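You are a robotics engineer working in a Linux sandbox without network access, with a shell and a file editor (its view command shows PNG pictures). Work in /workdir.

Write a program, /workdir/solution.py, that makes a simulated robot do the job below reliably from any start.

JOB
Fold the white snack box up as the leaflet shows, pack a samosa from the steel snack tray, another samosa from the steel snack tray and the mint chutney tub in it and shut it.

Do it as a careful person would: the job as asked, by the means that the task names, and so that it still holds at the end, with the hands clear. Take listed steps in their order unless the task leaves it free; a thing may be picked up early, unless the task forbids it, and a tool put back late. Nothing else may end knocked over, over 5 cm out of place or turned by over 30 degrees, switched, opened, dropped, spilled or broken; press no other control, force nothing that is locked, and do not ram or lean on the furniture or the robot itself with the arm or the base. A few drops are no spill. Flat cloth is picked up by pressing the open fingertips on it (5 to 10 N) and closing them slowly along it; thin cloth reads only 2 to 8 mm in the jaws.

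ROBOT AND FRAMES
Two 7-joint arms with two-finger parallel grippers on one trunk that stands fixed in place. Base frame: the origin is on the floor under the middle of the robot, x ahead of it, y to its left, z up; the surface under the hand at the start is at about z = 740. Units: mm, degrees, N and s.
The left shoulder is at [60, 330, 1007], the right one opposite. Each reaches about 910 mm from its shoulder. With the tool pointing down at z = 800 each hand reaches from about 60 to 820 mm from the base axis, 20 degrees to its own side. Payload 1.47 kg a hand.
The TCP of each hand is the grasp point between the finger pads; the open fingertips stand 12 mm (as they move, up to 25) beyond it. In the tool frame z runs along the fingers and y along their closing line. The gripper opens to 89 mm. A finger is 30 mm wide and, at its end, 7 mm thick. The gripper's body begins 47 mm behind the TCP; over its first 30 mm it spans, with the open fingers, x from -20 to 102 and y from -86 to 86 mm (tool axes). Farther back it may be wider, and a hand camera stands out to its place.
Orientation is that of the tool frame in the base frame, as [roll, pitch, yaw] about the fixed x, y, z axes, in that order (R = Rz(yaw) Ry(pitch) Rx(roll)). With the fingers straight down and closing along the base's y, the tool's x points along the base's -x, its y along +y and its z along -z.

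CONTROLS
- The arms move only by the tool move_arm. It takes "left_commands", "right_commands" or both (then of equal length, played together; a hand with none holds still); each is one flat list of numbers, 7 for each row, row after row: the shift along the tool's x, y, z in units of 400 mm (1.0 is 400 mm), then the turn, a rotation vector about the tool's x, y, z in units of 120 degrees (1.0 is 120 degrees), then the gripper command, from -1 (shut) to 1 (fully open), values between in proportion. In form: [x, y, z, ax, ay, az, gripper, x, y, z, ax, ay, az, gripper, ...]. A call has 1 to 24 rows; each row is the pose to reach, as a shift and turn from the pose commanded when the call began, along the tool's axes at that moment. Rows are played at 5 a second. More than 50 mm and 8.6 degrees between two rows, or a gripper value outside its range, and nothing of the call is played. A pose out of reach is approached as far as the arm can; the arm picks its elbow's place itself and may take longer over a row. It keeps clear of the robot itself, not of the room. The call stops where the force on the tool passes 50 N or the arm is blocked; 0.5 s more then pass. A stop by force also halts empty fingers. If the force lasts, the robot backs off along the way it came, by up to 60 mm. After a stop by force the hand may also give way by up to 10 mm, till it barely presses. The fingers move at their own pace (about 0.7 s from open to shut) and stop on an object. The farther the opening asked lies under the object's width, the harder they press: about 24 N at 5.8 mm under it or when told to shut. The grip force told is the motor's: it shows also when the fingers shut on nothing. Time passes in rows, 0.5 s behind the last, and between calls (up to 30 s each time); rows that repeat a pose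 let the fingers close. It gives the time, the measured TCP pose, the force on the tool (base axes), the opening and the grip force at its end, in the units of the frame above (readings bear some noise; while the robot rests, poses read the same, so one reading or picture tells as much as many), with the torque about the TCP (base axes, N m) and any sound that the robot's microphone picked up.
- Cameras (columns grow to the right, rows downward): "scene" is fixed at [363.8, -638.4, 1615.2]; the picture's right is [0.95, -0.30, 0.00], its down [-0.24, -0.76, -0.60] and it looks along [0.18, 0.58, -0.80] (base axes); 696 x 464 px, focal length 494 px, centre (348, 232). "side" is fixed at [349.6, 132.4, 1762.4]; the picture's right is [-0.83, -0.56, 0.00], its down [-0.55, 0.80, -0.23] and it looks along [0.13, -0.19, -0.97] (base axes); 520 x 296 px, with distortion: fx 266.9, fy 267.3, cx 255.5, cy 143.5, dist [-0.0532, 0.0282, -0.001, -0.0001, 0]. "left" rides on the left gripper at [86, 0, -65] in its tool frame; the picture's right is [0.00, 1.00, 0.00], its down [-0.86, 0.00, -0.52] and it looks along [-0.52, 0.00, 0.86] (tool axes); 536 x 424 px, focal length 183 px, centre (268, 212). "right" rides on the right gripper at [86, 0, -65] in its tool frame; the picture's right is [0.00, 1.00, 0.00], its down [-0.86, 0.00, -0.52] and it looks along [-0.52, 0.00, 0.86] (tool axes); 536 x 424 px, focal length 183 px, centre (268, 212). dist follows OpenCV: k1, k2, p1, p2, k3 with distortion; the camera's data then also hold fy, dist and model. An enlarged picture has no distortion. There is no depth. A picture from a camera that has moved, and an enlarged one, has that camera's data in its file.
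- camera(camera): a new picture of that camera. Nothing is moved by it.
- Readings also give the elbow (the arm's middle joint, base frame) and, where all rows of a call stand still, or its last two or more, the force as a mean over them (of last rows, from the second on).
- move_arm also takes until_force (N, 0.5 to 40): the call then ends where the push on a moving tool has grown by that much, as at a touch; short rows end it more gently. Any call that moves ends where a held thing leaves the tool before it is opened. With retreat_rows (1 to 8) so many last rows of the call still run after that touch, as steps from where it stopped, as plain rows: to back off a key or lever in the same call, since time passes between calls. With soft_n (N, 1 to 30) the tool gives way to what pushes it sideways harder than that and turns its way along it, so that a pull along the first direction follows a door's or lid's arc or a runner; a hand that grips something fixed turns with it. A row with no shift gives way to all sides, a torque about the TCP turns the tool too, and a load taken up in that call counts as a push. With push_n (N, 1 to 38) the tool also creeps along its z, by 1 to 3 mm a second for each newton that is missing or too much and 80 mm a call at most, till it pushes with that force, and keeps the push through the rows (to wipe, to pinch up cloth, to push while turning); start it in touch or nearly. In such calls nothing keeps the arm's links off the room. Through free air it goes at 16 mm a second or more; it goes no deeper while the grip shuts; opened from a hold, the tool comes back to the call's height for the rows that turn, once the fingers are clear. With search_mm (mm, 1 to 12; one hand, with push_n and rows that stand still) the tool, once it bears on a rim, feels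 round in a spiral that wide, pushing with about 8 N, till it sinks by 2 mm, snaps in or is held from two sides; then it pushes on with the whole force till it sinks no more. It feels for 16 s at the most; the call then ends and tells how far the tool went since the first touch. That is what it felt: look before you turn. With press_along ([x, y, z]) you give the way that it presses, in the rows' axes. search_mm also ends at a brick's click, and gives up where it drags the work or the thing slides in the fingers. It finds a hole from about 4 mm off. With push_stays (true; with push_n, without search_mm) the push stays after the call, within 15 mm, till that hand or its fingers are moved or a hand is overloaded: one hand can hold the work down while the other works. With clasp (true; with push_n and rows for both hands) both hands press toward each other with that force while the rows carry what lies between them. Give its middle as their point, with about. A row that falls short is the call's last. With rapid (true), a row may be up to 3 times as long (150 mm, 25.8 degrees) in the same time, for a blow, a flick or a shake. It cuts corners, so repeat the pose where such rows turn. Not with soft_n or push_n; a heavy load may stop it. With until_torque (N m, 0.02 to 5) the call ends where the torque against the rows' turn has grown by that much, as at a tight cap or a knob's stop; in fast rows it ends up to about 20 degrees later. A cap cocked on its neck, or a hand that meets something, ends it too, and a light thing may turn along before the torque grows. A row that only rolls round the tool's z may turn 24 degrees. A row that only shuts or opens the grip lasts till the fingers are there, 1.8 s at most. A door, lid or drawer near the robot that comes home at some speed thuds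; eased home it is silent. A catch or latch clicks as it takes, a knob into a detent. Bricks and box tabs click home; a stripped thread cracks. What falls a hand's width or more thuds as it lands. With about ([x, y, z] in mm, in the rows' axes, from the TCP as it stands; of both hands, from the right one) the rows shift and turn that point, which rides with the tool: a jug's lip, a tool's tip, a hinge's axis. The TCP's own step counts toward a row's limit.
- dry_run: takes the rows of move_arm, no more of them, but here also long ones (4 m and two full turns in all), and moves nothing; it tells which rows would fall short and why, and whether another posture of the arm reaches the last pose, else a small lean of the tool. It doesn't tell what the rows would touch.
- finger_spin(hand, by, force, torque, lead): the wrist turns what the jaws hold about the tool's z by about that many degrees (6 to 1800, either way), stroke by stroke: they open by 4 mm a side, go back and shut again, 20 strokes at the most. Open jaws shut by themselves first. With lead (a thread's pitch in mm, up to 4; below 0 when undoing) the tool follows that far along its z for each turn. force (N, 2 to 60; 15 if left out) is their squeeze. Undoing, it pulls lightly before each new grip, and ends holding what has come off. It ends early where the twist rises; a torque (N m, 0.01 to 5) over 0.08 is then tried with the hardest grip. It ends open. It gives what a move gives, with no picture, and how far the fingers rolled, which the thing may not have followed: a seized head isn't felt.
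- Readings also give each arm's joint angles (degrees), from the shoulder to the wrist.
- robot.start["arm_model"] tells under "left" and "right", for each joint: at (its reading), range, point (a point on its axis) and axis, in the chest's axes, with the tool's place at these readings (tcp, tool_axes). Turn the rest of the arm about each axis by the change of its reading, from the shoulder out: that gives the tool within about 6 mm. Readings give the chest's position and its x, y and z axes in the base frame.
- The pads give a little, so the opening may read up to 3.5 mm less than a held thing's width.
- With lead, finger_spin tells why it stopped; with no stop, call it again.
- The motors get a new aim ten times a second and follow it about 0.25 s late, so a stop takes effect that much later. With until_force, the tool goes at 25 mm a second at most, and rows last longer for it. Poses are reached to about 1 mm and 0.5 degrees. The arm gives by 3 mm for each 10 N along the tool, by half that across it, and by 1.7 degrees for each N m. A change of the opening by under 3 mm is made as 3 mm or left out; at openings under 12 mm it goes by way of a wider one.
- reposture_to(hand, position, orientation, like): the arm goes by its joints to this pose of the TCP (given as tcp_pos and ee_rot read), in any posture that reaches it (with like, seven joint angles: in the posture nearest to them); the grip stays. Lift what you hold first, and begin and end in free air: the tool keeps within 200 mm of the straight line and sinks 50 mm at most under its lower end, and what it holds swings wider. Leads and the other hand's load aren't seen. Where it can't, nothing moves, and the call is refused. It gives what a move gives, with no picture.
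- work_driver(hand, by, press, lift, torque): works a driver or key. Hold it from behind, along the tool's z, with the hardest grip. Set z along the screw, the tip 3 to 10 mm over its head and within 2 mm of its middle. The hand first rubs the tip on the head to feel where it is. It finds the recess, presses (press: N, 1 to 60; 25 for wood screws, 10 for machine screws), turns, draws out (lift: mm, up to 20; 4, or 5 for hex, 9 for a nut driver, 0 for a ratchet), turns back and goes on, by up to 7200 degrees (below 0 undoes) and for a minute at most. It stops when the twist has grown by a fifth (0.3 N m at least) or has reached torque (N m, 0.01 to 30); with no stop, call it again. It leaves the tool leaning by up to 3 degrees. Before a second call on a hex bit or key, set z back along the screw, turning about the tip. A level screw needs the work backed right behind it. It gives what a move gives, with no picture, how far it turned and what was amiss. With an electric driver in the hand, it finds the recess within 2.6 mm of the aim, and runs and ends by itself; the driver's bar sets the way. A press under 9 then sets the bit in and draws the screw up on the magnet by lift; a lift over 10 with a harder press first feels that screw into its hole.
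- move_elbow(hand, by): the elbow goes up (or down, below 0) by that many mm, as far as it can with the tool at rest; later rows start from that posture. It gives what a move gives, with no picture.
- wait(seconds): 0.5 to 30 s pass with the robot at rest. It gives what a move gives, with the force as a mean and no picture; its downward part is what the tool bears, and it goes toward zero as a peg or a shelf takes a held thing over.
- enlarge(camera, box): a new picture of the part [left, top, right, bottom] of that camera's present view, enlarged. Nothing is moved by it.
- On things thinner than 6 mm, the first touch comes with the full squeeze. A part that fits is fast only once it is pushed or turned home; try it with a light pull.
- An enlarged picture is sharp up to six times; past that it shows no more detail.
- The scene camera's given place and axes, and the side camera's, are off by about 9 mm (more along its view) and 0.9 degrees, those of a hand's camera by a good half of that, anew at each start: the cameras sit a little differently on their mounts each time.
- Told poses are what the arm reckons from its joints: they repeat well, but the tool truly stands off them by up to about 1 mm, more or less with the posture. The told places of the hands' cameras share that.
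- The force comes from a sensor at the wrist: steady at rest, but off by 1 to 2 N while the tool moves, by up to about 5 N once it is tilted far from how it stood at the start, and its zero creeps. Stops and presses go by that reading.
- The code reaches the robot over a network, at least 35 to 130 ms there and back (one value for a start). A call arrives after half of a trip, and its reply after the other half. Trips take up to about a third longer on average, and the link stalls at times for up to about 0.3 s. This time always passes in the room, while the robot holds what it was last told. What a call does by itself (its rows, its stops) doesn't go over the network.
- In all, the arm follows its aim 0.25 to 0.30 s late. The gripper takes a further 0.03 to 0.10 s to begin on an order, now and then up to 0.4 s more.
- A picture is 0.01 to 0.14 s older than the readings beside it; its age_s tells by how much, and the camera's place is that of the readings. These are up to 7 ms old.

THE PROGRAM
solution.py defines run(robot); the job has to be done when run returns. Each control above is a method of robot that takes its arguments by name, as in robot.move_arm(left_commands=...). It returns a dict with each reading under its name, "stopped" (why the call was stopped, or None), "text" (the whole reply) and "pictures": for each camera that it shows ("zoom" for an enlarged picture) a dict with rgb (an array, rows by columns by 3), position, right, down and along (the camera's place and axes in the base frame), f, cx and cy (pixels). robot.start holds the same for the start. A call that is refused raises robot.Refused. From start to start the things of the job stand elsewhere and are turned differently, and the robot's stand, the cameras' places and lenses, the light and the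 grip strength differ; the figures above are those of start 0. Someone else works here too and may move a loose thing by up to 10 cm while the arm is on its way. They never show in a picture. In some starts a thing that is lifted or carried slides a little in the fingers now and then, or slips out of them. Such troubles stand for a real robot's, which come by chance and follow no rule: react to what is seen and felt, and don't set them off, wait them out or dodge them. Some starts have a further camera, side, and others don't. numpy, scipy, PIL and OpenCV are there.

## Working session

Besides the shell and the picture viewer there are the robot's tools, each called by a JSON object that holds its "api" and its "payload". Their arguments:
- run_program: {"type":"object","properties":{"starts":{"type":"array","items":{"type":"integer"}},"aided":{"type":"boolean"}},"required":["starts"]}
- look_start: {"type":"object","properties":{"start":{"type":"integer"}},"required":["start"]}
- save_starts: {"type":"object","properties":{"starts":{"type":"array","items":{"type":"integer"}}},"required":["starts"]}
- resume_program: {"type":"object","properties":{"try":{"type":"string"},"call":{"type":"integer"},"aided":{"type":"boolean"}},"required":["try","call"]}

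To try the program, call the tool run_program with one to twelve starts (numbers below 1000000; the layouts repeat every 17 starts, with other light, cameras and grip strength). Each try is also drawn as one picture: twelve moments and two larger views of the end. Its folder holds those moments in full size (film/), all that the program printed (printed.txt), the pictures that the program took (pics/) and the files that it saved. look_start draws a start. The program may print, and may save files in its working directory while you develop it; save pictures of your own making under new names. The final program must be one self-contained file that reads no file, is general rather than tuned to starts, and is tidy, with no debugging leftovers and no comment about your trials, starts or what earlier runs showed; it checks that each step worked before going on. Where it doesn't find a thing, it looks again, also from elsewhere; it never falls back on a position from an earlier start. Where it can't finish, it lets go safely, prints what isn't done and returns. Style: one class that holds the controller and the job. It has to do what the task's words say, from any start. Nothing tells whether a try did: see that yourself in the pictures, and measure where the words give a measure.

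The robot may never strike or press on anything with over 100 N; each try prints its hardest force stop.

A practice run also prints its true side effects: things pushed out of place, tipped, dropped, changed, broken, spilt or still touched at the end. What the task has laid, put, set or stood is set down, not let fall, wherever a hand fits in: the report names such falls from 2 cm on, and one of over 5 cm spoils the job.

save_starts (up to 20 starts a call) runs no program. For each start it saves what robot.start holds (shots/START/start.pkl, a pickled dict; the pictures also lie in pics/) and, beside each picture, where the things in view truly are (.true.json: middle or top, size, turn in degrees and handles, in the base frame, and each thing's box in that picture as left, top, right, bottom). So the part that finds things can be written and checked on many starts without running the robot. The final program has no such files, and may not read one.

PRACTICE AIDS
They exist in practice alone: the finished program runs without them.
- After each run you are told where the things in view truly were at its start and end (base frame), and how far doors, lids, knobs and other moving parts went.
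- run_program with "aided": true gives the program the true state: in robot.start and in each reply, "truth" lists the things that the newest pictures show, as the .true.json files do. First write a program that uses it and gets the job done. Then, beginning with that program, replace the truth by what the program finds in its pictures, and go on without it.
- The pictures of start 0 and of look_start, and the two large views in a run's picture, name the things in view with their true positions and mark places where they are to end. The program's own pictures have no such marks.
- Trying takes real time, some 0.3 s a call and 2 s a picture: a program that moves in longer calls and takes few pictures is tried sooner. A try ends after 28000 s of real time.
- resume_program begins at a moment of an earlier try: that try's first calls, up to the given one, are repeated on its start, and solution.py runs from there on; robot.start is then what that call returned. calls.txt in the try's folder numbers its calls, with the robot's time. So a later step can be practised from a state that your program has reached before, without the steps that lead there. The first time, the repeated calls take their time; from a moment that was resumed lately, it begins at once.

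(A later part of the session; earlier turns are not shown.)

{"api": "run_program", "payload": {"starts": [204,205,206,207,208,209,210,211,212,213]}}

```text
start 204: the program ran to its end; ended at 910 s after 420 calls; force stops 0; side effects: none; picture: runs/100_start204/film.png
truly, at the start (base frame, mm): white snack box middle [499.0, -129.0, 741.0], turned -158.0 degrees; samosa middle [566.0, 157.0, 756.0], turned 92.0 degrees; white snack box inside top [499.0, -130.0, 742.0], turned -158.0 degrees; samosa middle [617.0, 91.0, 756.0], turned 42.0 degrees; mint chutney tub middle [520.0, 233.0, 757.0], turned 34.0 degrees; white snack box right side middle [384.0, -175.0, 741.0], turned to 0.0 degrees (shut 90.0, open 0.0); white snack box front wall middle [459.0, -29.0, 741.0], turned to 0.0 degrees (shut 90.0, open 0.0); white snack box right front ear middle [345.0, -76.0, 741.0], turned to 0.0 degrees (shut 90.0, open 0.0); white snack box wall top middle [448.0, -1.0, 741.0], turned to 0.0 degrees (shut 90.0, open 0.0); white snack box back wall middle [539.0, -229.0, 741.0], turned to -0.0 degrees (shut 90.0, open 0.0); steel snack tray middle [571.0, 159.0, 747.0], turned 34.0 degrees; white snack box inner wall middle [437.0, 27.0, 741.0], turned to 0.0 degrees (shut 90.0, open 0.0); white snack box right back ear middle [423.0, -274.0, 741.0], turned to -0.0 degrees (shut 90.0, open 0.0); white snack box left side middle [614.0, -83.0, 741.0], turned to -0.2 degrees (shut 90.0, open 0.0); white snack box left front ear middle [574.0, 15.0, 741.0], turned to -0.0 degrees (shut 90.0, open 0.0); white snack box left back ear middle [653.0, -182.0, 741.0], turned to 0.0 degrees (shut 90.0, open 0.0)
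truly, at the end (base frame, mm): white snack box middle [461.0, -152.0, 741.0], turned 178.0 degrees; samosa middle [419.0, -175.0, 752.0], turned -122.0 degrees; white snack box inside top [461.0, -153.0, 742.0], turned 178.0 degrees; samosa middle [504.0, -167.0, 752.0], turned -2.0 degrees; mint chutney tub middle [462.0, -128.0, 754.0], turned 47.0 degrees; white snack box wall top middle [464.0, -74.0, 797.0], turned to 86.2 degrees (shut 90.0, open 0.0); white snack box lid flap middle [464.0, -81.0, 772.0], turned to 87.6 degrees (shut 90.0, open 0.0); white snack box front wall middle [464.0, -72.0, 769.0], turned to 89.5 degrees (shut 90.0, open 0.0); white snack box inner wall middle [464.0, -77.0, 770.0], turned to 93.1 degrees (shut 90.0, open 0.0); white snack box right front ear middle [397.0, -72.0, 769.0], turned to 89.6 degrees (shut 90.0, open 0.0); white snack box left front ear middle [531.0, -77.0, 769.0], turned to 89.6 degrees (shut 90.0, open 0.0); white snack box lid middle [461.0, -157.0, 797.0], turned to 92.3 degrees (shut 90.0, open 0.0); white snack box right lid wing middle [372.0, -151.0, 775.0], turned to 98.2 degrees (shut 90.0, open 0.0); white snack box left lid wing middle [552.0, -157.0, 775.0], turned to 95.5 degrees (shut 90.0, open 0.0); white snack box right side middle [365.0, -148.0, 769.0], turned to 89.8 degrees (shut 90.0, open 0.0); white snack box left side middle [557.0, -155.0, 769.0], turned to 90.0 degrees (shut 90.0, open 0.0)
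truly, parts that move: white snack box right side turns from 90 (shut) to 0 (open) degrees: 0 at the start, 0 to 157.4 on the way, 89.8 at the end; white snack box front wall turns from 90 (shut) to 0 (open) degrees: 0 at the start, -0.1 to 90.6 on the way, 89.5 at the end; white snack box right front ear turns from 90 (shut) to 0 (open) degrees: 0 at the start, -58.4 to 153.7 on the way, 89.6 at the end; white snack box wall top turns from 90 (shut) to 0 (open) degrees: 0 at the start, 0 to 91.1 on the way, 86.2 at the end; white snack box back wall turns from 90 (shut) to 0 (open) degrees: -0 at the start, -0 to 90.4 on the way, 87.9 at the end; white snack box inner wall turns from 90 (shut) to 0 (open) degrees: 0 at the start, 0 to 138 on the way, 93.1 at the end; white snack box right back ear turns from 90 (shut) to 0 (open) degrees: -0 at the start, -58.3 to 154.9 on the way, 89.5 at the end; white snack box left side turns from 90 (shut) to 0 (open) degrees: -0.2 at the start, -0.2 to 154.9 on the way, 90 at the end
The box is folded, packed and shut.

start 205: the program ran to its end; ended at 923 s after 439 calls; force stops 0; side effects: none; picture: runs/100_start205/film.png
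truly, at the start (base frame, mm): white snack box middle [440.0, -241.0, 741.0], turned 180.0 degrees; samosa middle [380.0, 48.0, 754.0], turned -49.0 degrees; white snack box inside top [440.0, -242.0, 742.0], turned 180.0 degrees; samosa middle [447.0, 98.0, 754.0], turned 1.0 degrees; mint chutney tub middle [524.0, 141.0, 756.0], turned -57.0 degrees; white snack box left back ear middle [563.0, -347.0, 741.0], turned to 0.0 degrees (shut 90.0, open 0.0); white snack box left side middle [564.0, -241.0, 741.0], turned to 0.0 degrees (shut 90.0, open 0.0); white snack box left lid wing middle [554.0, -456.0, 741.0], turned to 0.0 degrees (shut 90.0, open 0.0); white snack box back wall middle [439.0, -348.0, 741.0], turned to -0.0 degrees (shut 90.0, open 0.0); steel snack tray middle [449.0, 92.0, 746.0], turned -57.0 degrees; white snack box lid middle [439.0, -452.0, 741.0], turned to 0.0 degrees (shut 90.0, open 0.0); snack box leaflet middle [817.0, -241.0, 873.0], turned -77.0 degrees; white snack box left front ear middle [564.0, -134.0, 741.0], turned to -0.0 degrees (shut 90.0, open 0.0); white snack box inner wall middle [440.0, -72.0, 741.0], turned to -0.0 degrees (shut 90.0, open 0.0); white snack box lid flap middle [439.0, -552.0, 741.0], turned to -0.0 degrees (shut 90.0, open 0.0); white snack box wall top middle [440.0, -102.0, 741.0], turned to -0.0 degrees (shut 90.0, open 0.0)
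truly, at the end (base frame, mm): white snack box middle [483.0, -142.0, 741.0], turned 169.0 degrees; samosa middle [434.0, -146.0, 752.0], turned -11.0 degrees; white snack box inside top [483.0, -143.0, 742.0], turned 169.0 degrees; samosa middle [525.0, -163.0, 752.0], turned -12.0 degrees; mint chutney tub middle [486.0, -117.0, 754.0], turned -68.0 degrees; white snack box wall top middle [497.0, -66.0, 797.0], turned to 87.5 degrees (shut 90.0, open 0.0); white snack box lid flap middle [496.0, -72.0, 772.0], turned to 87.6 degrees (shut 90.0, open 0.0); white snack box front wall middle [498.0, -63.0, 769.0], turned to 89.5 degrees (shut 90.0, open 0.0); white snack box inner wall middle [497.0, -69.0, 770.0], turned to 91.8 degrees (shut 90.0, open 0.0); white snack box right front ear middle [432.0, -54.0, 769.0], turned to 89.6 degrees (shut 90.0, open 0.0); white snack box left front ear middle [563.0, -78.0, 769.0], turned to 89.6 degrees (shut 90.0, open 0.0); white snack box lid middle [482.0, -147.0, 797.0], turned to 92.3 degrees (shut 90.0, open 0.0); white snack box right lid wing middle [394.0, -127.0, 775.0], turned to 97.3 degrees (shut 90.0, open 0.0); white snack box left lid wing middle [571.0, -160.0, 775.0], turned to 95.4 degrees (shut 90.0, open 0.0); steel snack tray middle [449.0, 93.0, 746.0], turned -57.0 degrees; white snack box right side middle [389.0, -124.0, 769.0], turned to 90.0 degrees (shut 90.0, open 0.0)
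truly, parts that move: white snack box left back ear turns from 90 (shut) to 0 (open) degrees: 0 at the start, -49.1 to 154.3 on the way, 89.5 at the end; white snack box left side turns from 90 (shut) to 0 (open) degrees: 0 at the start, 0 to 155.2 on the way, 89.8 at the end; white snack box left lid wing turns from 90 (shut) to 0 (open) degrees: 0 at the start, 0 to 163 on the way, 95.4 at the end; white snack box back wall turns from 90 (shut) to 0 (open) degrees: -0 at the start, -0.1 to 90.4 on the way, 87.9 at the end; white snack box lid turns from 90 (shut) to 0 (open) degrees: 0 at the start, -1.5 to 92.7 on the way, 92.3 at the end; white snack box left front ear turns from 90 (shut) to 0 (open) degrees: -0 at the start, -49.2 to 152.8 on the way, 89.6 at the end; white snack box inner wall turns from 90 (shut) to 0 (open) degrees: -0 at the start, -0 to 136.5 on the way, 91.8 at the end; white snack box lid flap turns from 90 (shut) to 0 (open) degrees: -0 at the start, -0 to 146.7 on the way, 87.6 at the end
sides: stopped in row 17 (right hand): the arm was blocked; the commanded pose is now the measured one; trying again
The box is folded, packed and shut.

start 206: the program ran to its end; ended at 828 s after 380 calls; force stops 0; side effects: none; picture: runs/100_start206/film.png
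truly, at the start (base frame, mm): white snack box middle [384.0, -26.0, 741.0], turned -178.0 degrees; samosa middle [483.0, 214.0, 756.0], turned 91.0 degrees; white snack box inside top [384.0, -27.0, 742.0], turned -178.0 degrees; samosa middle [400.0, 219.0, 756.0], turned 141.0 degrees; mint chutney tub middle [313.0, 236.0, 757.0], turned 83.0 degrees; steel snack tray middle [402.0, 225.0, 747.0], turned 83.0 degrees; white snack box back wall middle [387.0, -133.0, 741.0], turned to 0.1 degrees (shut 90.0, open 0.0); white snack box left side middle [508.0, -21.0, 741.0], turned to 0.0 degrees (shut 90.0, open 0.0); white snack box front wall middle [380.0, 82.0, 741.0], turned to 0.0 degrees (shut 90.0, open 0.0); white snack box right side middle [260.0, -30.0, 741.0], turned to -0.0 degrees (shut 90.0, open 0.0); white snack box left back ear middle [511.0, -128.0, 741.0], turned to 0.0 degrees (shut 90.0, open 0.0); white snack box wall top middle [379.0, 112.0, 741.0], turned to -0.1 degrees (shut 90.0, open 0.0); white snack box right back ear middle [264.0, -137.0, 741.0], turned to 0.0 degrees (shut 90.0, open 0.0); white snack box left front ear middle [504.0, 85.0, 741.0], turned to -0.0 degrees (shut 90.0, open 0.0); white snack box right front ear middle [256.0, 76.0, 741.0], turned to -0.0 degrees (shut 90.0, open 0.0); white snack box inner wall middle [378.0, 142.0, 741.0], turned to -0.1 degrees (shut 90.0, open 0.0)
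truly, at the end (base frame, mm): white snack box middle [438.0, -99.0, 741.0], turned -178.0 degrees; samosa middle [396.0, -125.0, 752.0], turned -119.0 degrees; white snack box inside top [438.0, -100.0, 742.0], turned -178.0 degrees; samosa middle [482.0, -112.0, 752.0], turned 1.0 degrees; white snack box wall top middle [435.0, -21.0, 797.0], turned to 87.5 degrees (shut 90.0, open 0.0); white snack box front wall middle [435.0, -19.0, 769.0], turned to 89.5 degrees (shut 90.0, open 0.0); white snack box lid flap middle [436.0, -27.0, 771.0], turned to 87.1 degrees (shut 90.0, open 0.0); white snack box inner wall middle [435.0, -24.0, 770.0], turned to 91.8 degrees (shut 90.0, open 0.0); white snack box right front ear middle [369.0, -23.0, 769.0], turned to 89.6 degrees (shut 90.0, open 0.0); white snack box left front ear middle [502.0, -19.0, 769.0], turned to 89.6 degrees (shut 90.0, open 0.0); white snack box lid middle [438.0, -104.0, 796.0], turned to 92.8 degrees (shut 90.0, open 0.0); white snack box right lid wing middle [348.0, -104.0, 774.0], turned to 95.8 degrees (shut 90.0, open 0.0); white snack box left lid wing middle [528.0, -98.0, 774.0], turned to 95.4 degrees (shut 90.0, open 0.0); white snack box right side middle [342.0, -102.0, 769.0], turned to 90.2 degrees (shut 90.0, open 0.0); white snack box left side middle [534.0, -95.0, 769.0], turned to 89.9 degrees (shut 90.0, open 0.0); white snack box back wall middle [441.0, -179.0, 769.0], turned to 87.9 degrees (shut 90.0, open 0.0)
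truly, parts that move: white snack box back wall turns from 90 (shut) to 0 (open) degrees: 0.1 at the start, 0 to 90.4 on the way, 87.9 at the end; white snack box left side turns from 90 (shut) to 0 (open) degrees: 0 at the start, 0 to 153.9 on the way, 89.9 at the end; white snack box front wall turns from 90 (shut) to 0 (open) degrees: 0 at the start, -0.1 to 90.6 on the way, 89.5 at the end; white snack box right side turns from 90 (shut) to 0 (open) degrees: -0 at the start, -0 to 154.6 on the way, 90.2 at the end; white snack box left back ear turns from 90 (shut) to 0 (open) degrees: 0 at the start, -43.4 to 154.5 on the way, 89.5 at the end; white snack box wall top turns from 90 (shut) to 0 (open) degrees: -0.1 at the start, -0.1 to 91.3 on the way, 87.5 at the end; white snack box right back ear turns from 90 (shut) to 0 (open) degrees: 0 at the start, -47.4 to 154.1 on the way, 89.5 at the end; white snack box left front ear turns from 90 (shut) to 0 (open) degrees: -0 at the start, -43.5 to 153.1 on the way, 89.6 at the end
The box is folded, packed and shut.

start 207: the program ran to its end; ended at 785 s after 370 calls; force stops 0; side effects: none; picture: runs/100_start207/film.png
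truly, at the start (base frame, mm): white snack box middle [382.0, -186.0, 741.0], turned -174.0 degrees; samosa middle [564.0, 197.0, 754.0], turned 92.0 degrees; white snack box inside top [382.0, -187.0, 742.0], turned -174.0 degrees; samosa middle [615.0, 131.0, 754.0], turned 42.0 degrees; mint chutney tub middle [520.0, 274.0, 756.0], turned 34.0 degrees; snack box leaflet middle [709.0, -205.0, 873.0], turned -101.0 degrees; white snack box left side middle [506.0, -173.0, 741.0], turned to 0.0 degrees (shut 90.0, open 0.0); white snack box left back ear middle [517.0, -278.0, 741.0], turned to 0.0 degrees (shut 90.0, open 0.0); white snack box left front ear middle [494.0, -67.0, 741.0], turned to -0.0 degrees (shut 90.0, open 0.0); steel snack tray middle [570.0, 199.0, 746.0], turned 34.0 degrees; white snack box left lid wing middle [519.0, -388.0, 741.0], turned to 0.0 degrees (shut 90.0, open 0.0); white snack box back wall middle [394.0, -293.0, 741.0], turned to -0.0 degrees (shut 90.0, open 0.0); roti cloth middle [456.0, 531.0, 753.0], its own corners [[380.0, 536.0, 741.0], [456.0, 578.0, 741.0], [582.0, 582.0, 741.0], [469.0, 481.0, 741.0]], 30% lying open; white snack box front wall middle [371.0, -79.0, 741.0], turned to -0.0 degrees (shut 90.0, open 0.0); white snack box lid middle [405.0, -396.0, 741.0], turned to 0.0 degrees (shut 90.0, open 0.0); white snack box wall top middle [368.0, -48.0, 741.0], turned to -0.0 degrees (shut 90.0, open 0.0)
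truly, at the end (base frame, mm): white snack box middle [392.0, -179.0, 741.0], turned -176.0 degrees; samosa middle [341.0, -207.0, 752.0], turned 123.0 degrees; white snack box inside top [392.0, -180.0, 742.0], turned -176.0 degrees; samosa middle [437.0, -191.0, 752.0], turned 4.0 degrees; mint chutney tub middle [389.0, -156.0, 754.0], turned 67.0 degrees; white snack box wall top middle [387.0, -101.0, 797.0], turned to 88.1 degrees (shut 90.0, open 0.0); white snack box lid flap middle [387.0, -107.0, 773.0], turned to 87.9 degrees (shut 90.0, open 0.0); white snack box front wall middle [387.0, -99.0, 769.0], turned to 89.5 degrees (shut 90.0, open 0.0); white snack box inner wall middle [387.0, -104.0, 770.0], turned to 91.2 degrees (shut 90.0, open 0.0); white snack box left front ear middle [454.0, -97.0, 769.0], turned to 89.6 degrees (shut 90.0, open 0.0); white snack box right front ear middle [320.0, -106.0, 769.0], turned to 89.6 degrees (shut 90.0, open 0.0); white snack box lid middle [393.0, -184.0, 797.0], turned to 92.0 degrees (shut 90.0, open 0.0); white snack box left lid wing middle [482.0, -174.0, 775.0], turned to 95.8 degrees (shut 90.0, open 0.0); white snack box right lid wing middle [302.0, -187.0, 775.0], turned to 95.5 degrees (shut 90.0, open 0.0); white snack box left side middle [488.0, -172.0, 769.0], turned to 89.4 degrees (shut 90.0, open 0.0); white snack box right side middle [296.0, -185.0, 769.0], turned to 90.2 degrees (shut 90.0, open 0.0)
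truly, parts that move: white snack box left side turns from 90 (shut) to 0 (open) degrees: 0 at the start, 0 to 155 on the way, 89.4 at the end; white snack box left back ear turns from 90 (shut) to 0 (open) degrees: 0 at the start, -48.2 to 153.3 on the way, 89.5 at the end; white snack box left front ear turns from 90 (shut) to 0 (open) degrees: -0 at the start, -48.3 to 154.8 on the way, 89.6 at the end; white snack box left lid wing turns from 90 (shut) to 0 (open) degrees: 0 at the start, 0 to 164.6 on the way, 95.8 at the end; white snack box back wall turns from 90 (shut) to 0 (open) degrees: -0 at the start, -0 to 90.4 on the way, 87.9 at the end; white snack box front wall turns from 90 (shut) to 0 (open) degrees: -0 at the start, -0.1 to 90.6 on the way, 89.5 at the end; white snack box lid turns from 90 (shut) to 0 (open) degrees: 0 at the start, -1.7 to 92.1 on the way, 92 at the end; white snack box wall top turns from 90 (shut) to 0 (open) degrees: -0 at the start, -0 to 91.5 on the way, 88.1 at the end
The box is folded, packed and shut.

start 208: the program ran to its end; ended at 820 s after 381 calls; force stops 0; side effects: none; picture: runs/100_start208/film.png
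truly, at the start (base frame, mm): white snack box middle [408.0, -214.0, 741.0], turned -175.0 degrees; samosa middle [552.0, 200.0, 754.0], turned 127.0 degrees; white snack box inside top [408.0, -216.0, 742.0], turned -175.0 degrees; samosa middle [632.0, 175.0, 754.0], turned 77.0 degrees; mint chutney tub middle [472.0, 237.0, 756.0], turned 69.0 degrees; steel snack tray middle [556.0, 205.0, 746.0], turned 69.0 degrees; white snack box inner wall middle [392.0, -47.0, 741.0], turned to 0.0 degrees (shut 90.0, open 0.0); white snack box front wall middle [398.0, -107.0, 741.0], turned to -0.0 degrees (shut 90.0, open 0.0); white snack box left side middle [532.0, -203.0, 741.0], turned to 0.0 degrees (shut 90.0, open 0.0); white snack box wall top middle [395.0, -77.0, 741.0], turned to 0.0 degrees (shut 90.0, open 0.0); white snack box back wall middle [418.0, -322.0, 741.0], turned to -0.0 degrees (shut 90.0, open 0.0); white snack box left front ear middle [521.0, -97.0, 741.0], turned to -0.0 degrees (shut 90.0, open 0.0); white snack box right side middle [284.0, -226.0, 741.0], turned to -0.0 degrees (shut 90.0, open 0.0); white snack box right front ear middle [275.0, -120.0, 741.0], turned to -0.0 degrees (shut 90.0, open 0.0); white snack box left back ear middle [541.0, -309.0, 741.0], turned to 0.0 degrees (shut 90.0, open 0.0); snack box leaflet middle [717.0, -186.0, 873.0], turned -102.0 degrees
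truly, at the end (base frame, mm): white snack box middle [409.0, -155.0, 741.0], turned -179.0 degrees; samosa middle [369.0, -180.0, 752.0], turned -119.0 degrees; white snack box inside top [409.0, -157.0, 742.0], turned -179.0 degrees; samosa middle [453.0, -168.0, 752.0], turned 1.0 degrees; mint chutney tub middle [409.0, -131.0, 754.0], turned 85.0 degrees; white snack box wall top middle [407.0, -78.0, 797.0], turned to 87.2 degrees (shut 90.0, open 0.0); white snack box lid flap middle [407.0, -84.0, 773.0], turned to 87.9 degrees (shut 90.0, open 0.0); white snack box front wall middle [407.0, -76.0, 769.0], turned to 89.5 degrees (shut 90.0, open 0.0); white snack box inner wall middle [407.0, -81.0, 770.0], turned to 92.0 degrees (shut 90.0, open 0.0); white snack box left front ear middle [473.0, -76.0, 769.0], turned to 89.6 degrees (shut 90.0, open 0.0); white snack box right front ear middle [340.0, -80.0, 769.0], turned to 89.6 degrees (shut 90.0, open 0.0); white snack box lid middle [409.0, -161.0, 797.0], turned to 92.0 degrees (shut 90.0, open 0.0); white snack box left lid wing middle [499.0, -155.0, 775.0], turned to 95.4 degrees (shut 90.0, open 0.0); white snack box right lid wing middle [319.0, -159.0, 775.0], turned to 95.8 degrees (shut 90.0, open 0.0); white snack box left side middle [505.0, -153.0, 769.0], turned to 89.8 degrees (shut 90.0, open 0.0); white snack box right side middle [313.0, -158.0, 769.0], turned to 90.4 degrees (shut 90.0, open 0.0)
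truly, parts that move: white snack box inner wall turns from 90 (shut) to 0 (open) degrees: 0 at the start, 0 to 141.4 on the way, 92 at the end; white snack box front wall turns from 90 (shut) to 0 (open) degrees: -0 at the start, -0.2 to 90.5 on the way, 89.5 at the end; white snack box left side turns from 90 (shut) to 0 (open) degrees: 0 at the start, 0 to 153.8 on the way, 89.8 at the end; white snack box wall top turns from 90 (shut) to 0 (open) degrees: 0 at the start, 0 to 90.9 on the way, 87.2 at the end; white snack box back wall turns from 90 (shut) to 0 (open) degrees: -0 at the start, -0 to 90.4 on the way, 87.9 at the end; white snack box left front ear turns from 90 (shut) to 0 (open) degrees: -0 at the start, -42.6 to 153.9 on the way, 89.6 at the end; white snack box right side turns from 90 (shut) to 0 (open) degrees: -0 at the start, -0 to 155.8 on the way, 90.4 at the end; white snack box right front ear turns from 90 (shut) to 0 (open) degrees: -0 at the start, -52.1 to 152.7 on the way, 89.6 at the end
The box is folded, packed and shut.

start 209: the program ran to its end; ended at 932 s after 433 calls; force stops 0; side effects: none; picture: runs/100_start209/film.png
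truly, at the start (base frame, mm): white snack box middle [508.0, -240.0, 741.0], turned -20.0 degrees; samosa middle [543.0, 192.0, 754.0], turned -46.0 degrees; white snack box inside top [509.0, -239.0, 742.0], turned -20.0 degrees; samosa middle [461.0, 208.0, 754.0], turned -96.0 degrees; mint chutney tub middle [628.0, 164.0, 756.0], turned -104.0 degrees; white snack box left back ear middle [429.0, -97.0, 741.0], turned to 0.0 degrees (shut 90.0, open 0.0); white snack box left side middle [392.0, -197.0, 741.0], turned to 0.0 degrees (shut 90.0, open 0.0); white snack box back wall middle [545.0, -139.0, 741.0], turned to -0.0 degrees (shut 90.0, open 0.0); steel snack tray middle [540.0, 187.0, 746.0], turned -104.0 degrees; white snack box left lid wing middle [475.0, 2.0, 741.0], turned to 0.0 degrees (shut 90.0, open 0.0); white snack box lid middle [581.0, -41.0, 741.0], turned to 0.0 degrees (shut 90.0, open 0.0); white snack box left front ear middle [356.0, -297.0, 741.0], turned to -0.0 degrees (shut 90.0, open 0.0); white snack box front wall middle [472.0, -341.0, 741.0], turned to -0.0 degrees (shut 90.0, open 0.0); white snack box right back ear middle [661.0, -182.0, 741.0], turned to 0.0 degrees (shut 90.0, open 0.0); white snack box right side middle [625.0, -282.0, 741.0], turned to -0.0 degrees (shut 90.0, open 0.0); white snack box wall top middle [461.0, -369.0, 741.0], turned to 0.0 degrees (shut 90.0, open 0.0)
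truly, at the end (base frame, mm): white snack box middle [515.0, -92.0, 741.0], turned -169.0 degrees; samosa middle [479.0, -125.0, 752.0], turned -109.0 degrees; white snack box inside top [515.0, -93.0, 742.0], turned -169.0 degrees; samosa middle [561.0, -98.0, 752.0], turned 10.0 degrees; mint chutney tub middle [510.0, -68.0, 754.0], turned -78.0 degrees; white snack box wall top middle [500.0, -15.0, 797.0], turned to 87.5 degrees (shut 90.0, open 0.0); white snack box lid flap middle [501.0, -22.0, 774.0], turned to 88.0 degrees (shut 90.0, open 0.0); white snack box front wall middle [500.0, -13.0, 769.0], turned to 89.5 degrees (shut 90.0, open 0.0); white snack box inner wall middle [501.0, -18.0, 770.0], turned to 91.7 degrees (shut 90.0, open 0.0); white snack box right front ear middle [435.0, -28.0, 769.0], turned to 89.6 degrees (shut 90.0, open 0.0); white snack box left front ear middle [566.0, -3.0, 769.0], turned to 89.6 degrees (shut 90.0, open 0.0); white snack box lid middle [516.0, -97.0, 797.0], turned to 91.8 degrees (shut 90.0, open 0.0); white snack box right lid wing middle [426.0, -110.0, 776.0], turned to 95.0 degrees (shut 90.0, open 0.0); white snack box left lid wing middle [604.0, -76.0, 776.0], turned to 95.5 degrees (shut 90.0, open 0.0); white snack box right side middle [421.0, -110.0, 769.0], turned to 90.0 degrees (shut 90.0, open 0.0); white snack box left side middle [609.0, -73.0, 769.0], turned to 90.0 degrees (shut 90.0, open 0.0)
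truly, parts that move: white snack box left back ear turns from 90 (shut) to 0 (open) degrees: 0 at the start, -41.5 to 153.5 on the way, 89.5 at the end; white snack box left side turns from 90 (shut) to 0 (open) degrees: 0 at the start, -0.1 to 153.4 on the way, 90 at the end; white snack box back wall turns from 90 (shut) to 0 (open) degrees: -0 at the start, -0 to 90.4 on the way, 87.9 at the end; white snack box left lid wing turns from 90 (shut) to 0 (open) degrees: 0 at the start, 0 to 164.5 on the way, 95.5 at the end; white snack box lid turns from 90 (shut) to 0 (open) degrees: 0 at the start, -1.7 to 93.2 on the way, 91.8 at the end; white snack box left front ear turns from 90 (shut) to 0 (open) degrees: -0 at the start, -41.5 to 153.5 on the way, 89.6 at the end; white snack box front wall turns from 90 (shut) to 0 (open) degrees: -0 at the start, -0.1 to 90.6 on the way, 89.5 at the end; white snack box right back ear turns from 90 (shut) to 0 (open) degrees: 0 at the start, -43 to 154 on the way, 89.5 at the end
The box is folded, packed and shut.

start 210: the program ran to its end; ended at 794 s after 369 calls; force stops 0; side effects: none; picture: runs/100_start210/film.png
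truly, at the start (base frame, mm): white snack box middle [595.0, -82.0, 741.0], turned -174.0 degrees; samosa middle [689.0, 252.0, 754.0], turned -130.0 degrees; white snack box inside top [595.0, -83.0, 742.0], turned -174.0 degrees; samosa middle [748.0, 193.0, 754.0], turned -80.0 degrees; mint chutney tub middle [803.0, 123.0, 756.0], turned -138.0 degrees; white snack box right side middle [472.0, -94.0, 741.0], turned to -0.0 degrees (shut 90.0, open 0.0); white snack box right back ear middle [482.0, -200.0, 741.0], turned to 0.0 degrees (shut 90.0, open 0.0); white snack box right front ear middle [462.0, 12.0, 741.0], turned to -0.0 degrees (shut 90.0, open 0.0); white snack box back wall middle [606.0, -189.0, 741.0], turned to -0.0 degrees (shut 90.0, open 0.0); white snack box right lid wing middle [502.0, -308.0, 741.0], turned to 0.0 degrees (shut 90.0, open 0.0); white snack box front wall middle [585.0, 25.0, 741.0], turned to -0.0 degrees (shut 90.0, open 0.0); white snack box lid middle [616.0, -293.0, 741.0], turned to 0.0 degrees (shut 90.0, open 0.0); white snack box wall top middle [582.0, 55.0, 741.0], turned to -0.0 degrees (shut 90.0, open 0.0); white snack box inner wall middle [579.0, 85.0, 741.0], turned to -0.0 degrees (shut 90.0, open 0.0); white snack box left side middle [719.0, -70.0, 741.0], turned to 0.0 degrees (shut 90.0, open 0.0); white snack box left back ear middle [729.0, -176.0, 741.0], turned to 0.0 degrees (shut 90.0, open 0.0)
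truly, at the end (base frame, mm): white snack box middle [506.0, -72.0, 741.0], turned -169.0 degrees; samosa middle [458.0, -95.0, 752.0], turned 11.0 degrees; white snack box inside top [507.0, -73.0, 742.0], turned -169.0 degrees; samosa middle [560.0, -88.0, 752.0], turned -109.0 degrees; mint chutney tub middle [501.0, -49.0, 754.0], turned -112.0 degrees; white snack box wall top middle [491.0, 4.0, 797.0], turned to 86.9 degrees (shut 90.0, open 0.0); white snack box lid flap middle [492.0, -2.0, 774.0], turned to 88.1 degrees (shut 90.0, open 0.0); white snack box front wall middle [491.0, 7.0, 769.0], turned to 89.5 degrees (shut 90.0, open 0.0); white snack box inner wall middle [492.0, 2.0, 770.0], turned to 92.3 degrees (shut 90.0, open 0.0); white snack box left front ear middle [556.0, 17.0, 768.0], turned to 89.6 degrees (shut 90.0, open 0.0); white snack box right front ear middle [426.0, -9.0, 769.0], turned to 89.6 degrees (shut 90.0, open 0.0); white snack box lid middle [508.0, -77.0, 797.0], turned to 91.8 degrees (shut 90.0, open 0.0); white snack box left lid wing middle [595.0, -55.0, 776.0], turned to 96.1 degrees (shut 90.0, open 0.0); white snack box right lid wing middle [419.0, -91.0, 776.0], turned to 97.0 degrees (shut 90.0, open 0.0); white snack box left side middle [600.0, -53.0, 769.0], turned to 90.7 degrees (shut 90.0, open 0.0); white snack box right side middle [412.0, -91.0, 769.0], turned to 89.4 degrees (shut 90.0, open 0.0)
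truly, parts that move: white snack box right side turns from 90 (shut) to 0 (open) degrees: -0 at the start, -0 to 155 on the way, 89.4 at the end; white snack box right back ear turns from 90 (shut) to 0 (open) degrees: 0 at the start, -48.9 to 154.4 on the way, 89.5 at the end; white snack box right front ear turns from 90 (shut) to 0 (open) degrees: -0 at the start, -48.9 to 154.2 on the way, 89.6 at the end; white snack box back wall turns from 90 (shut) to 0 (open) degrees: -0 at the start, -0.1 to 90.4 on the way, 87.9 at the end; white snack box right lid wing turns from 90 (shut) to 0 (open) degrees: 0 at the start, 0 to 163.5 on the way, 97 at the end; white snack box front wall turns from 90 (shut) to 0 (open) degrees: -0 at the start, -0.1 to 90.6 on the way, 89.5 at the end; white snack box lid turns from 90 (shut) to 0 (open) degrees: 0 at the start, -1.7 to 92.1 on the way, 91.8 at the end; white snack box wall top turns from 90 (shut) to 0 (open) degrees: -0 at the start, -0 to 90.9 on the way, 86.9 at the end
The box is folded, packed and shut.

start 211: the program ran to its end; ended at 783 s after 375 calls; force stops 0; side effects: none; picture: runs/100_start211/film.png
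truly, at the start (base frame, mm): white snack box middle [461.0, -237.0, 741.0], turned 173.0 degrees; samosa middle [590.0, 116.0, 754.0], turned -46.0 degrees; white snack box inside top [461.0, -238.0, 742.0], turned 173.0 degrees; samosa middle [507.0, 131.0, 754.0], turned -96.0 degrees; mint chutney tub middle [674.0, 90.0, 756.0], turned -104.0 degrees; steel snack tray middle [587.0, 111.0, 746.0], turned -104.0 degrees; white snack box right side middle [338.0, -221.0, 741.0], turned to -0.0 degrees (shut 90.0, open 0.0); white snack box front wall middle [475.0, -130.0, 741.0], turned to -0.0 degrees (shut 90.0, open 0.0); white snack box right front ear middle [352.0, -115.0, 741.0], turned to -0.0 degrees (shut 90.0, open 0.0); white snack box back wall middle [447.0, -343.0, 741.0], turned to -0.0 degrees (shut 90.0, open 0.0); white snack box right back ear middle [324.0, -326.0, 741.0], turned to 0.0 degrees (shut 90.0, open 0.0); white snack box wall top middle [479.0, -100.0, 741.0], turned to -0.0 degrees (shut 90.0, open 0.0); white snack box inner wall middle [483.0, -70.0, 741.0], turned to -0.0 degrees (shut 90.0, open 0.0); white snack box left side middle [584.0, -253.0, 741.0], turned to 0.0 degrees (shut 90.0, open 0.0); roti cloth middle [456.0, 481.0, 753.0], its own corners [[380.0, 486.0, 741.0], [456.0, 528.0, 741.0], [582.0, 532.0, 741.0], [469.0, 431.0, 741.0]], 30% lying open; white snack box left front ear middle [598.0, -147.0, 741.0], turned to -0.0 degrees (shut 90.0, open 0.0)
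truly, at the end (base frame, mm): white snack box middle [399.0, -178.0, 741.0], turned -178.0 degrees; samosa middle [351.0, -192.0, 752.0], turned 2.0 degrees; samosa middle [450.0, -201.0, 752.0], turned -118.0 degrees; mint chutney tub middle [400.0, -155.0, 754.0], turned -87.0 degrees; white snack box wall top middle [397.0, -101.0, 797.0], turned to 87.6 degrees (shut 90.0, open 0.0); white snack box lid flap middle [397.0, -107.0, 774.0], turned to 88.2 degrees (shut 90.0, open 0.0); white snack box front wall middle [397.0, -98.0, 769.0], turned to 89.5 degrees (shut 90.0, open 0.0); white snack box inner wall middle [397.0, -103.0, 770.0], turned to 91.6 degrees (shut 90.0, open 0.0); white snack box left front ear middle [463.0, -99.0, 768.0], turned to 89.6 degrees (shut 90.0, open 0.0); white snack box right front ear middle [330.0, -103.0, 769.0], turned to 89.6 degrees (shut 90.0, open 0.0); white snack box lid middle [400.0, -184.0, 798.0], turned to 91.6 degrees (shut 90.0, open 0.0); white snack box right lid wing middle [309.0, -182.0, 776.0], turned to 95.2 degrees (shut 90.0, open 0.0); white snack box left side middle [495.0, -175.0, 769.0], turned to 91.2 degrees (shut 90.0, open 0.0); white snack box right side middle [303.0, -181.0, 769.0], turned to 89.8 degrees (shut 90.0, open 0.0); white snack box back wall middle [402.0, -259.0, 769.0], turned to 87.9 degrees (shut 90.0, open 0.0); white snack box left back ear middle [468.0, -253.0, 768.0], turned to 89.6 degrees (shut 90.0, open 0.0)
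truly, parts that move: white snack box right side turns from 90 (shut) to 0 (open) degrees: -0 at the start, -0 to 154.4 on the way, 89.8 at the end; white snack box front wall turns from 90 (shut) to 0 (open) degrees: -0 at the start, -0.2 to 90.6 on the way, 89.5 at the end; white snack box right front ear turns from 90 (shut) to 0 (open) degrees: -0 at the start, -46.5 to 153.9 on the way, 89.6 at the end; white snack box back wall turns from 90 (shut) to 0 (open) degrees: -0 at the start, -0 to 90.4 on the way, 87.9 at the end; white snack box right back ear turns from 90 (shut) to 0 (open) degrees: 0 at the start, -46.4 to 154.7 on the way, 89.5 at the end; white snack box wall top turns from 90 (shut) to 0 (open) degrees: -0 at the start, -0.5 to 93.1 on the way, 87.6 at the end; white snack box inner wall turns from 90 (shut) to 0 (open) degrees: -0 at the start, -0 to 141.1 on the way, 91.6 at the end; white snack box left side turns from 90 (shut) to 0 (open) degrees: 0 at the start, 0 to 155.3 on the way, 91.2 at the end
The box is folded, packed and shut.

start 212: the program ran to its end; ended at 804 s after 384 calls; force stops 0; side effects: none; picture: runs/100_start212/film.png
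truly, at the start (base frame, mm): white snack box middle [407.0, -139.0, 741.0], turned 172.0 degrees; samosa middle [629.0, 284.0, 754.0], turned -180.0 degrees; white snack box inside top [407.0, -140.0, 742.0], turned 172.0 degrees; samosa middle [623.0, 200.0, 754.0], turned -130.0 degrees; mint chutney tub middle [605.0, 113.0, 756.0], turned 172.0 degrees; white snack box left side middle [530.0, -155.0, 741.0], turned to 0.0 degrees (shut 90.0, open 0.0); white snack box front wall middle [422.0, -32.0, 741.0], turned to -0.0 degrees (shut 90.0, open 0.0); white snack box left front ear middle [544.0, -50.0, 741.0], turned to -0.0 degrees (shut 90.0, open 0.0); white snack box wall top middle [426.0, -2.0, 741.0], turned to -0.0 degrees (shut 90.0, open 0.0); white snack box back wall middle [393.0, -246.0, 741.0], turned to -0.0 degrees (shut 90.0, open 0.0); white snack box inner wall middle [430.0, 28.0, 741.0], turned to -0.0 degrees (shut 90.0, open 0.0); white snack box left back ear middle [516.0, -261.0, 741.0], turned to 0.0 degrees (shut 90.0, open 0.0); white snack box right side middle [284.0, -122.0, 741.0], turned to 0.0 degrees (shut 90.0, open 0.0); white snack box right front ear middle [299.0, -17.0, 741.0], turned to -0.0 degrees (shut 90.0, open 0.0); white snack box right back ear middle [270.0, -228.0, 741.0], turned to 0.0 degrees (shut 90.0, open 0.0); white snack box lid middle [379.0, -349.0, 741.0], turned to 0.0 degrees (shut 90.0, open 0.0)
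truly, at the end (base frame, mm): white snack box middle [423.0, -150.0, 741.0], turned -179.0 degrees; samosa middle [369.0, -177.0, 752.0], turned 121.0 degrees; white snack box inside top [423.0, -152.0, 742.0], turned -179.0 degrees; samosa middle [472.0, -175.0, 752.0], turned -120.0 degrees; mint chutney tub middle [420.0, -127.0, 754.0], turned -127.0 degrees; white snack box wall top middle [421.0, -73.0, 797.0], turned to 88.1 degrees (shut 90.0, open 0.0); white snack box lid flap middle [421.0, -79.0, 773.0], turned to 87.6 degrees (shut 90.0, open 0.0); white snack box front wall middle [421.0, -71.0, 769.0], turned to 89.5 degrees (shut 90.0, open 0.0); white snack box inner wall middle [421.0, -76.0, 770.0], turned to 91.1 degrees (shut 90.0, open 0.0); white snack box left front ear middle [488.0, -72.0, 769.0], turned to 89.6 degrees (shut 90.0, open 0.0); white snack box right front ear middle [355.0, -74.0, 768.0], turned to 89.6 degrees (shut 90.0, open 0.0); white snack box lid middle [423.0, -156.0, 797.0], turned to 92.3 degrees (shut 90.0, open 0.0); white snack box left lid wing middle [513.0, -151.0, 775.0], turned to 95.7 degrees (shut 90.0, open 0.0); white snack box right lid wing middle [332.0, -154.0, 775.0], turned to 96.0 degrees (shut 90.0, open 0.0); white snack box left side middle [519.0, -149.0, 769.0], turned to 89.6 degrees (shut 90.0, open 0.0); white snack box right side middle [327.0, -152.0, 769.0], turned to 90.6 degrees (shut 90.0, open 0.0)
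truly, parts that move: white snack box left side turns from 90 (shut) to 0 (open) degrees: 0 at the start, 0 to 155.8 on the way, 89.6 at the end; white snack box front wall turns from 90 (shut) to 0 (open) degrees: -0 at the start, -0.1 to 90.6 on the way, 89.5 at the end; white snack box left front ear turns from 90 (shut) to 0 (open) degrees: -0 at the start, -51.6 to 154.1 on the way, 89.6 at the end; white snack box wall top turns from 90 (shut) to 0 (open) degrees: -0 at the start, -0 to 91.6 on the way, 88.1 at the end; white snack box back wall turns from 90 (shut) to 0 (open) degrees: -0 at the start, -0.1 to 90.4 on the way, 87.9 at the end; white snack box inner wall turns from 90 (shut) to 0 (open) degrees: -0 at the start, -0 to 136.6 on the way, 91.1 at the end; white snack box left back ear turns from 90 (shut) to 0 (open) degrees: 0 at the start, -51.5 to 152.7 on the way, 89.5 at the end; white snack box right side turns from 90 (shut) to 0 (open) degrees: 0 at the start, 0 to 154.5 on the way, 90.6 at the end
The box is folded, packed and shut.

start 213: the program ran to its end; ended at 922 s after 437 calls; force stops 0; side effects: none; picture: runs/100_start213/film.png
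truly, at the start (base frame, mm): white snack box middle [550.0, -69.0, 741.0], turned 152.0 degrees; samosa middle [470.0, 167.0, 756.0], turned -78.0 degrees; white snack box inside top [549.0, -70.0, 742.0], turned 152.0 degrees; samosa middle [553.0, 178.0, 756.0], turned -28.0 degrees; mint chutney tub middle [642.0, 178.0, 757.0], turned -86.0 degrees; white snack box left back ear middle [609.0, -221.0, 741.0], turned to -0.0 degrees (shut 90.0, open 0.0); white snack box back wall middle [499.0, -164.0, 741.0], turned to -0.0 degrees (shut 90.0, open 0.0); white snack box left lid wing middle [550.0, -313.0, 741.0], turned to -0.0 degrees (shut 90.0, open 0.0); white snack box left side middle [659.0, -127.0, 741.0], turned to -0.0 degrees (shut 90.0, open 0.0); white snack box lid middle [450.0, -256.0, 741.0], turned to 0.0 degrees (shut 90.0, open 0.0); white snack box right back ear middle [391.0, -105.0, 741.0], turned to 0.0 degrees (shut 90.0, open 0.0); white snack box lid flap middle [403.0, -344.0, 741.0], turned to -0.0 degrees (shut 90.0, open 0.0); white snack box left front ear middle [709.0, -33.0, 741.0], turned to -0.0 degrees (shut 90.0, open 0.0); white snack box right lid wing middle [348.0, -205.0, 741.0], turned to 0.0 degrees (shut 90.0, open 0.0); steel snack tray middle [552.0, 172.0, 747.0], turned -86.0 degrees; white snack box front wall middle [601.0, 26.0, 741.0], turned to -0.1 degrees (shut 90.0, open 0.0)
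truly, at the end (base frame, mm): white snack box middle [481.0, -114.0, 741.0], turned -164.0 degrees; samosa middle [440.0, -140.0, 752.0], turned 16.0 degrees; white snack box inside top [481.0, -115.0, 742.0], turned -164.0 degrees; samosa middle [528.0, -114.0, 752.0], turned 15.0 degrees; mint chutney tub middle [475.0, -91.0, 754.0], turned -55.0 degrees; white snack box wall top middle [460.0, -39.0, 797.0], turned to 84.2 degrees (shut 90.0, open 0.0); white snack box lid flap middle [462.0, -45.0, 773.0], turned to 87.6 degrees (shut 90.0, open 0.0); white snack box front wall middle [459.0, -37.0, 769.0], turned to 89.5 degrees (shut 90.0, open 0.0); white snack box inner wall middle [461.0, -42.0, 770.0], turned to 95.1 degrees (shut 90.0, open 0.0); white snack box left front ear middle [524.0, -21.0, 769.0], turned to 89.6 degrees (shut 90.0, open 0.0); white snack box right front ear middle [396.0, -58.0, 769.0], turned to 89.6 degrees (shut 90.0, open 0.0); white snack box lid middle [482.0, -119.0, 797.0], turned to 92.3 degrees (shut 90.0, open 0.0); white snack box left lid wing middle [568.0, -91.0, 775.0], turned to 95.4 degrees (shut 90.0, open 0.0); white snack box right lid wing middle [395.0, -140.0, 775.0], turned to 96.5 degrees (shut 90.0, open 0.0); white snack box left side middle [573.0, -88.0, 769.0], turned to 89.6 degrees (shut 90.0, open 0.0); white snack box right side middle [389.0, -140.0, 769.0], turned to 90.2 degrees (shut 90.0, open 0.0)
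truly, parts that move: white snack box left back ear turns from 90 (shut) to 0 (open) degrees: -0 at the start, -38.7 to 153.6 on the way, 89.5 at the end; white snack box back wall turns from 90 (shut) to 0 (open) degrees: -0 at the start, -0 to 90.4 on the way, 87.9 at the end; white snack box left lid wing turns from 90 (shut) to 0 (open) degrees: -0 at the start, -0 to 163.5 on the way, 95.4 at the end; white snack box left side turns from 90 (shut) to 0 (open) degrees: -0 at the start, -0 to 152.9 on the way, 89.6 at the end; white snack box lid turns from 90 (shut) to 0 (open) degrees: 0 at the start, -1.6 to 92.6 on the way, 92.3 at the end; white snack box right back ear turns from 90 (shut) to 0 (open) degrees: 0 at the start, -53.5 to 154.1 on the way, 89.5 at the end; white snack box lid flap turns from 90 (shut) to 0 (open) degrees: -0 at the start, -0 to 146.6 on the way, 87.6 at the end; white snack box left front ear turns from 90 (shut) to 0 (open) degrees: -0 at the start, -38.8 to 153.6 on the way, 89.6 at the end
The box is folded, packed and shut.
```

```bash
cd /workdir; ls runs/100_start205 runs/100_start205/pics | head -80; sed -n 1,110p runs/100_start205/calls.txt | cut -c1-200
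```

```text
runs/100_start205:
calls.txt
film
film.png
pics
printed.txt
solution.py

runs/100_start205/pics:
000_left.json
000_left.png
000_right.json
000_right.png
000_scene.json
000_scene.png
000_side.json
000_side.png
009_left.json
009_left.png
010_right.json
010_right.png
013_left.json
013_left.png
014_right.json
014_right.png
016_left.json
016_left.png
017_right.json
017_right.png
020_left.json
020_left.png
021_right.json
021_right.png
027_left.json
027_left.png
041_left.json
041_left.png
056_left.json
056_left.png
064_right.json
064_right.png
086_right.json
086_right.png
088_right.json
088_right.png
099_left.json
099_left.png
106_right.json
106_right.png
113_right.json
113_right.png
116_right.json
116_right.png
150_right.json
150_right.png
152_right.json
152_right.png
161_right.json
161_right.png
164_right.json
164_right.png
173_right.json
173_right.png
178_right.json
178_right.png
185_left.json
185_left.png
194_left.json
194_left.png
196_left.json
196_left.png
205_left.json
205_left.png
210_right.json
210_right.png
222_right.json
222_right.png
229_left.json
229_left.png
248_left.json
1 1.2 s move_arm
2 2.2 s move_arm
3 6.6 s reposture_to
4 7.8 s move_arm
5 9.4 s move_arm
6 13.5 s reposture_to
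7 13.5 s camera
8 13.7 s camera
9 18.5 s move_arm
10 18.5 s camera
11 18.6 s camera
12 21.9 s move_arm
13 21.9 s camera
14 22.0 s camera
15 27.2 s move_arm
16 27.2 s camera
17 27.3 s camera
18 32.3 s move_arm
19 36.3 s move_arm
20 40.3 s move_arm
21 40.3 s camera
22 46.2 s move_arm
23 50.6 s move_arm
24 52.4 s move_arm
25 54.0 s move_arm
26 55.6 s move_arm
27 56.4 s move_arm
28 58.0 s move_arm
29 61.8 s move_arm
30 65.6 s move_arm
31 65.7 s camera
32 71.7 s move_arm
33 76.1 s move_arm
34 77.9 s move_arm
35 79.5 s move_arm
36 81.1 s move_arm
37 81.9 s move_arm
38 83.7 s move_arm
39 84.5 s move_arm
40 88.3 s move_arm
41 92.1 s move_arm
42 92.1 s camera
43 96.2 s move_arm
44 99.2 s move_arm
45 101.3 s move_arm
46 103.5 s move_arm
47 106.2 s move_arm
48 106.2 s camera
49 111.8 s move_arm
50 113.5 s move_arm
51 115.6 s move_arm
52 119.4 s move_arm
53 121.8 s move_arm
54 123.0 s move_arm
55 124.0 s move_arm
56 125.2 s move_arm
57 129.8 s move_arm
58 133.6 s move_arm
59 137.1 s wait
60 137.9 s move_arm
61 140.0 s wait
62 142.0 s wait
63 145.0 s move_arm
64 148.8 s move_arm
65 148.8 s camera
66 152.0 s move_arm
67 152.3 s camera
68 157.9 s move_arm
69 158.9 s move_arm
70 160.5 s move_arm
71 164.3 s move_arm
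72 165.3 s move_arm
73 166.9 s move_arm
74 168.9 s move_arm
75 170.9 s move_arm
76 170.9 s camera
77 175.0 s move_arm
78 178.0 s move_arm
79 180.2 s move_arm
80 183.0 s move_arm
81 185.6 s move_arm
82 185.7 s camera
83 191.0 s move_arm
84 193.0 s move_arm
85 194.5 s wait
86 195.7 s move_arm
87 199.5 s move_arm
88 199.6 s camera
89 202.6 s move_arm
90 202.7 s camera
91 208.2 s move_arm
92 209.8 s move_arm
93 211.8 s move_arm
94 215.6 s move_arm
95 218.0 s move_arm
96 219.4 s move_arm
97 220.4 s move_arm
98 222.0 s move_arm
99 222.9 s move_arm
100 224.7 s move_arm
101 226.7 s move_arm
102 230.7 s move_arm
103 233.0 s move_arm
104 234.2 s move_arm
105 235.3 s move_arm
106 236.1 s move_arm
107 237.2 s move_arm
108 241.8 s move_arm
109 245.5 s move_arm
110 249.0 s wait
```

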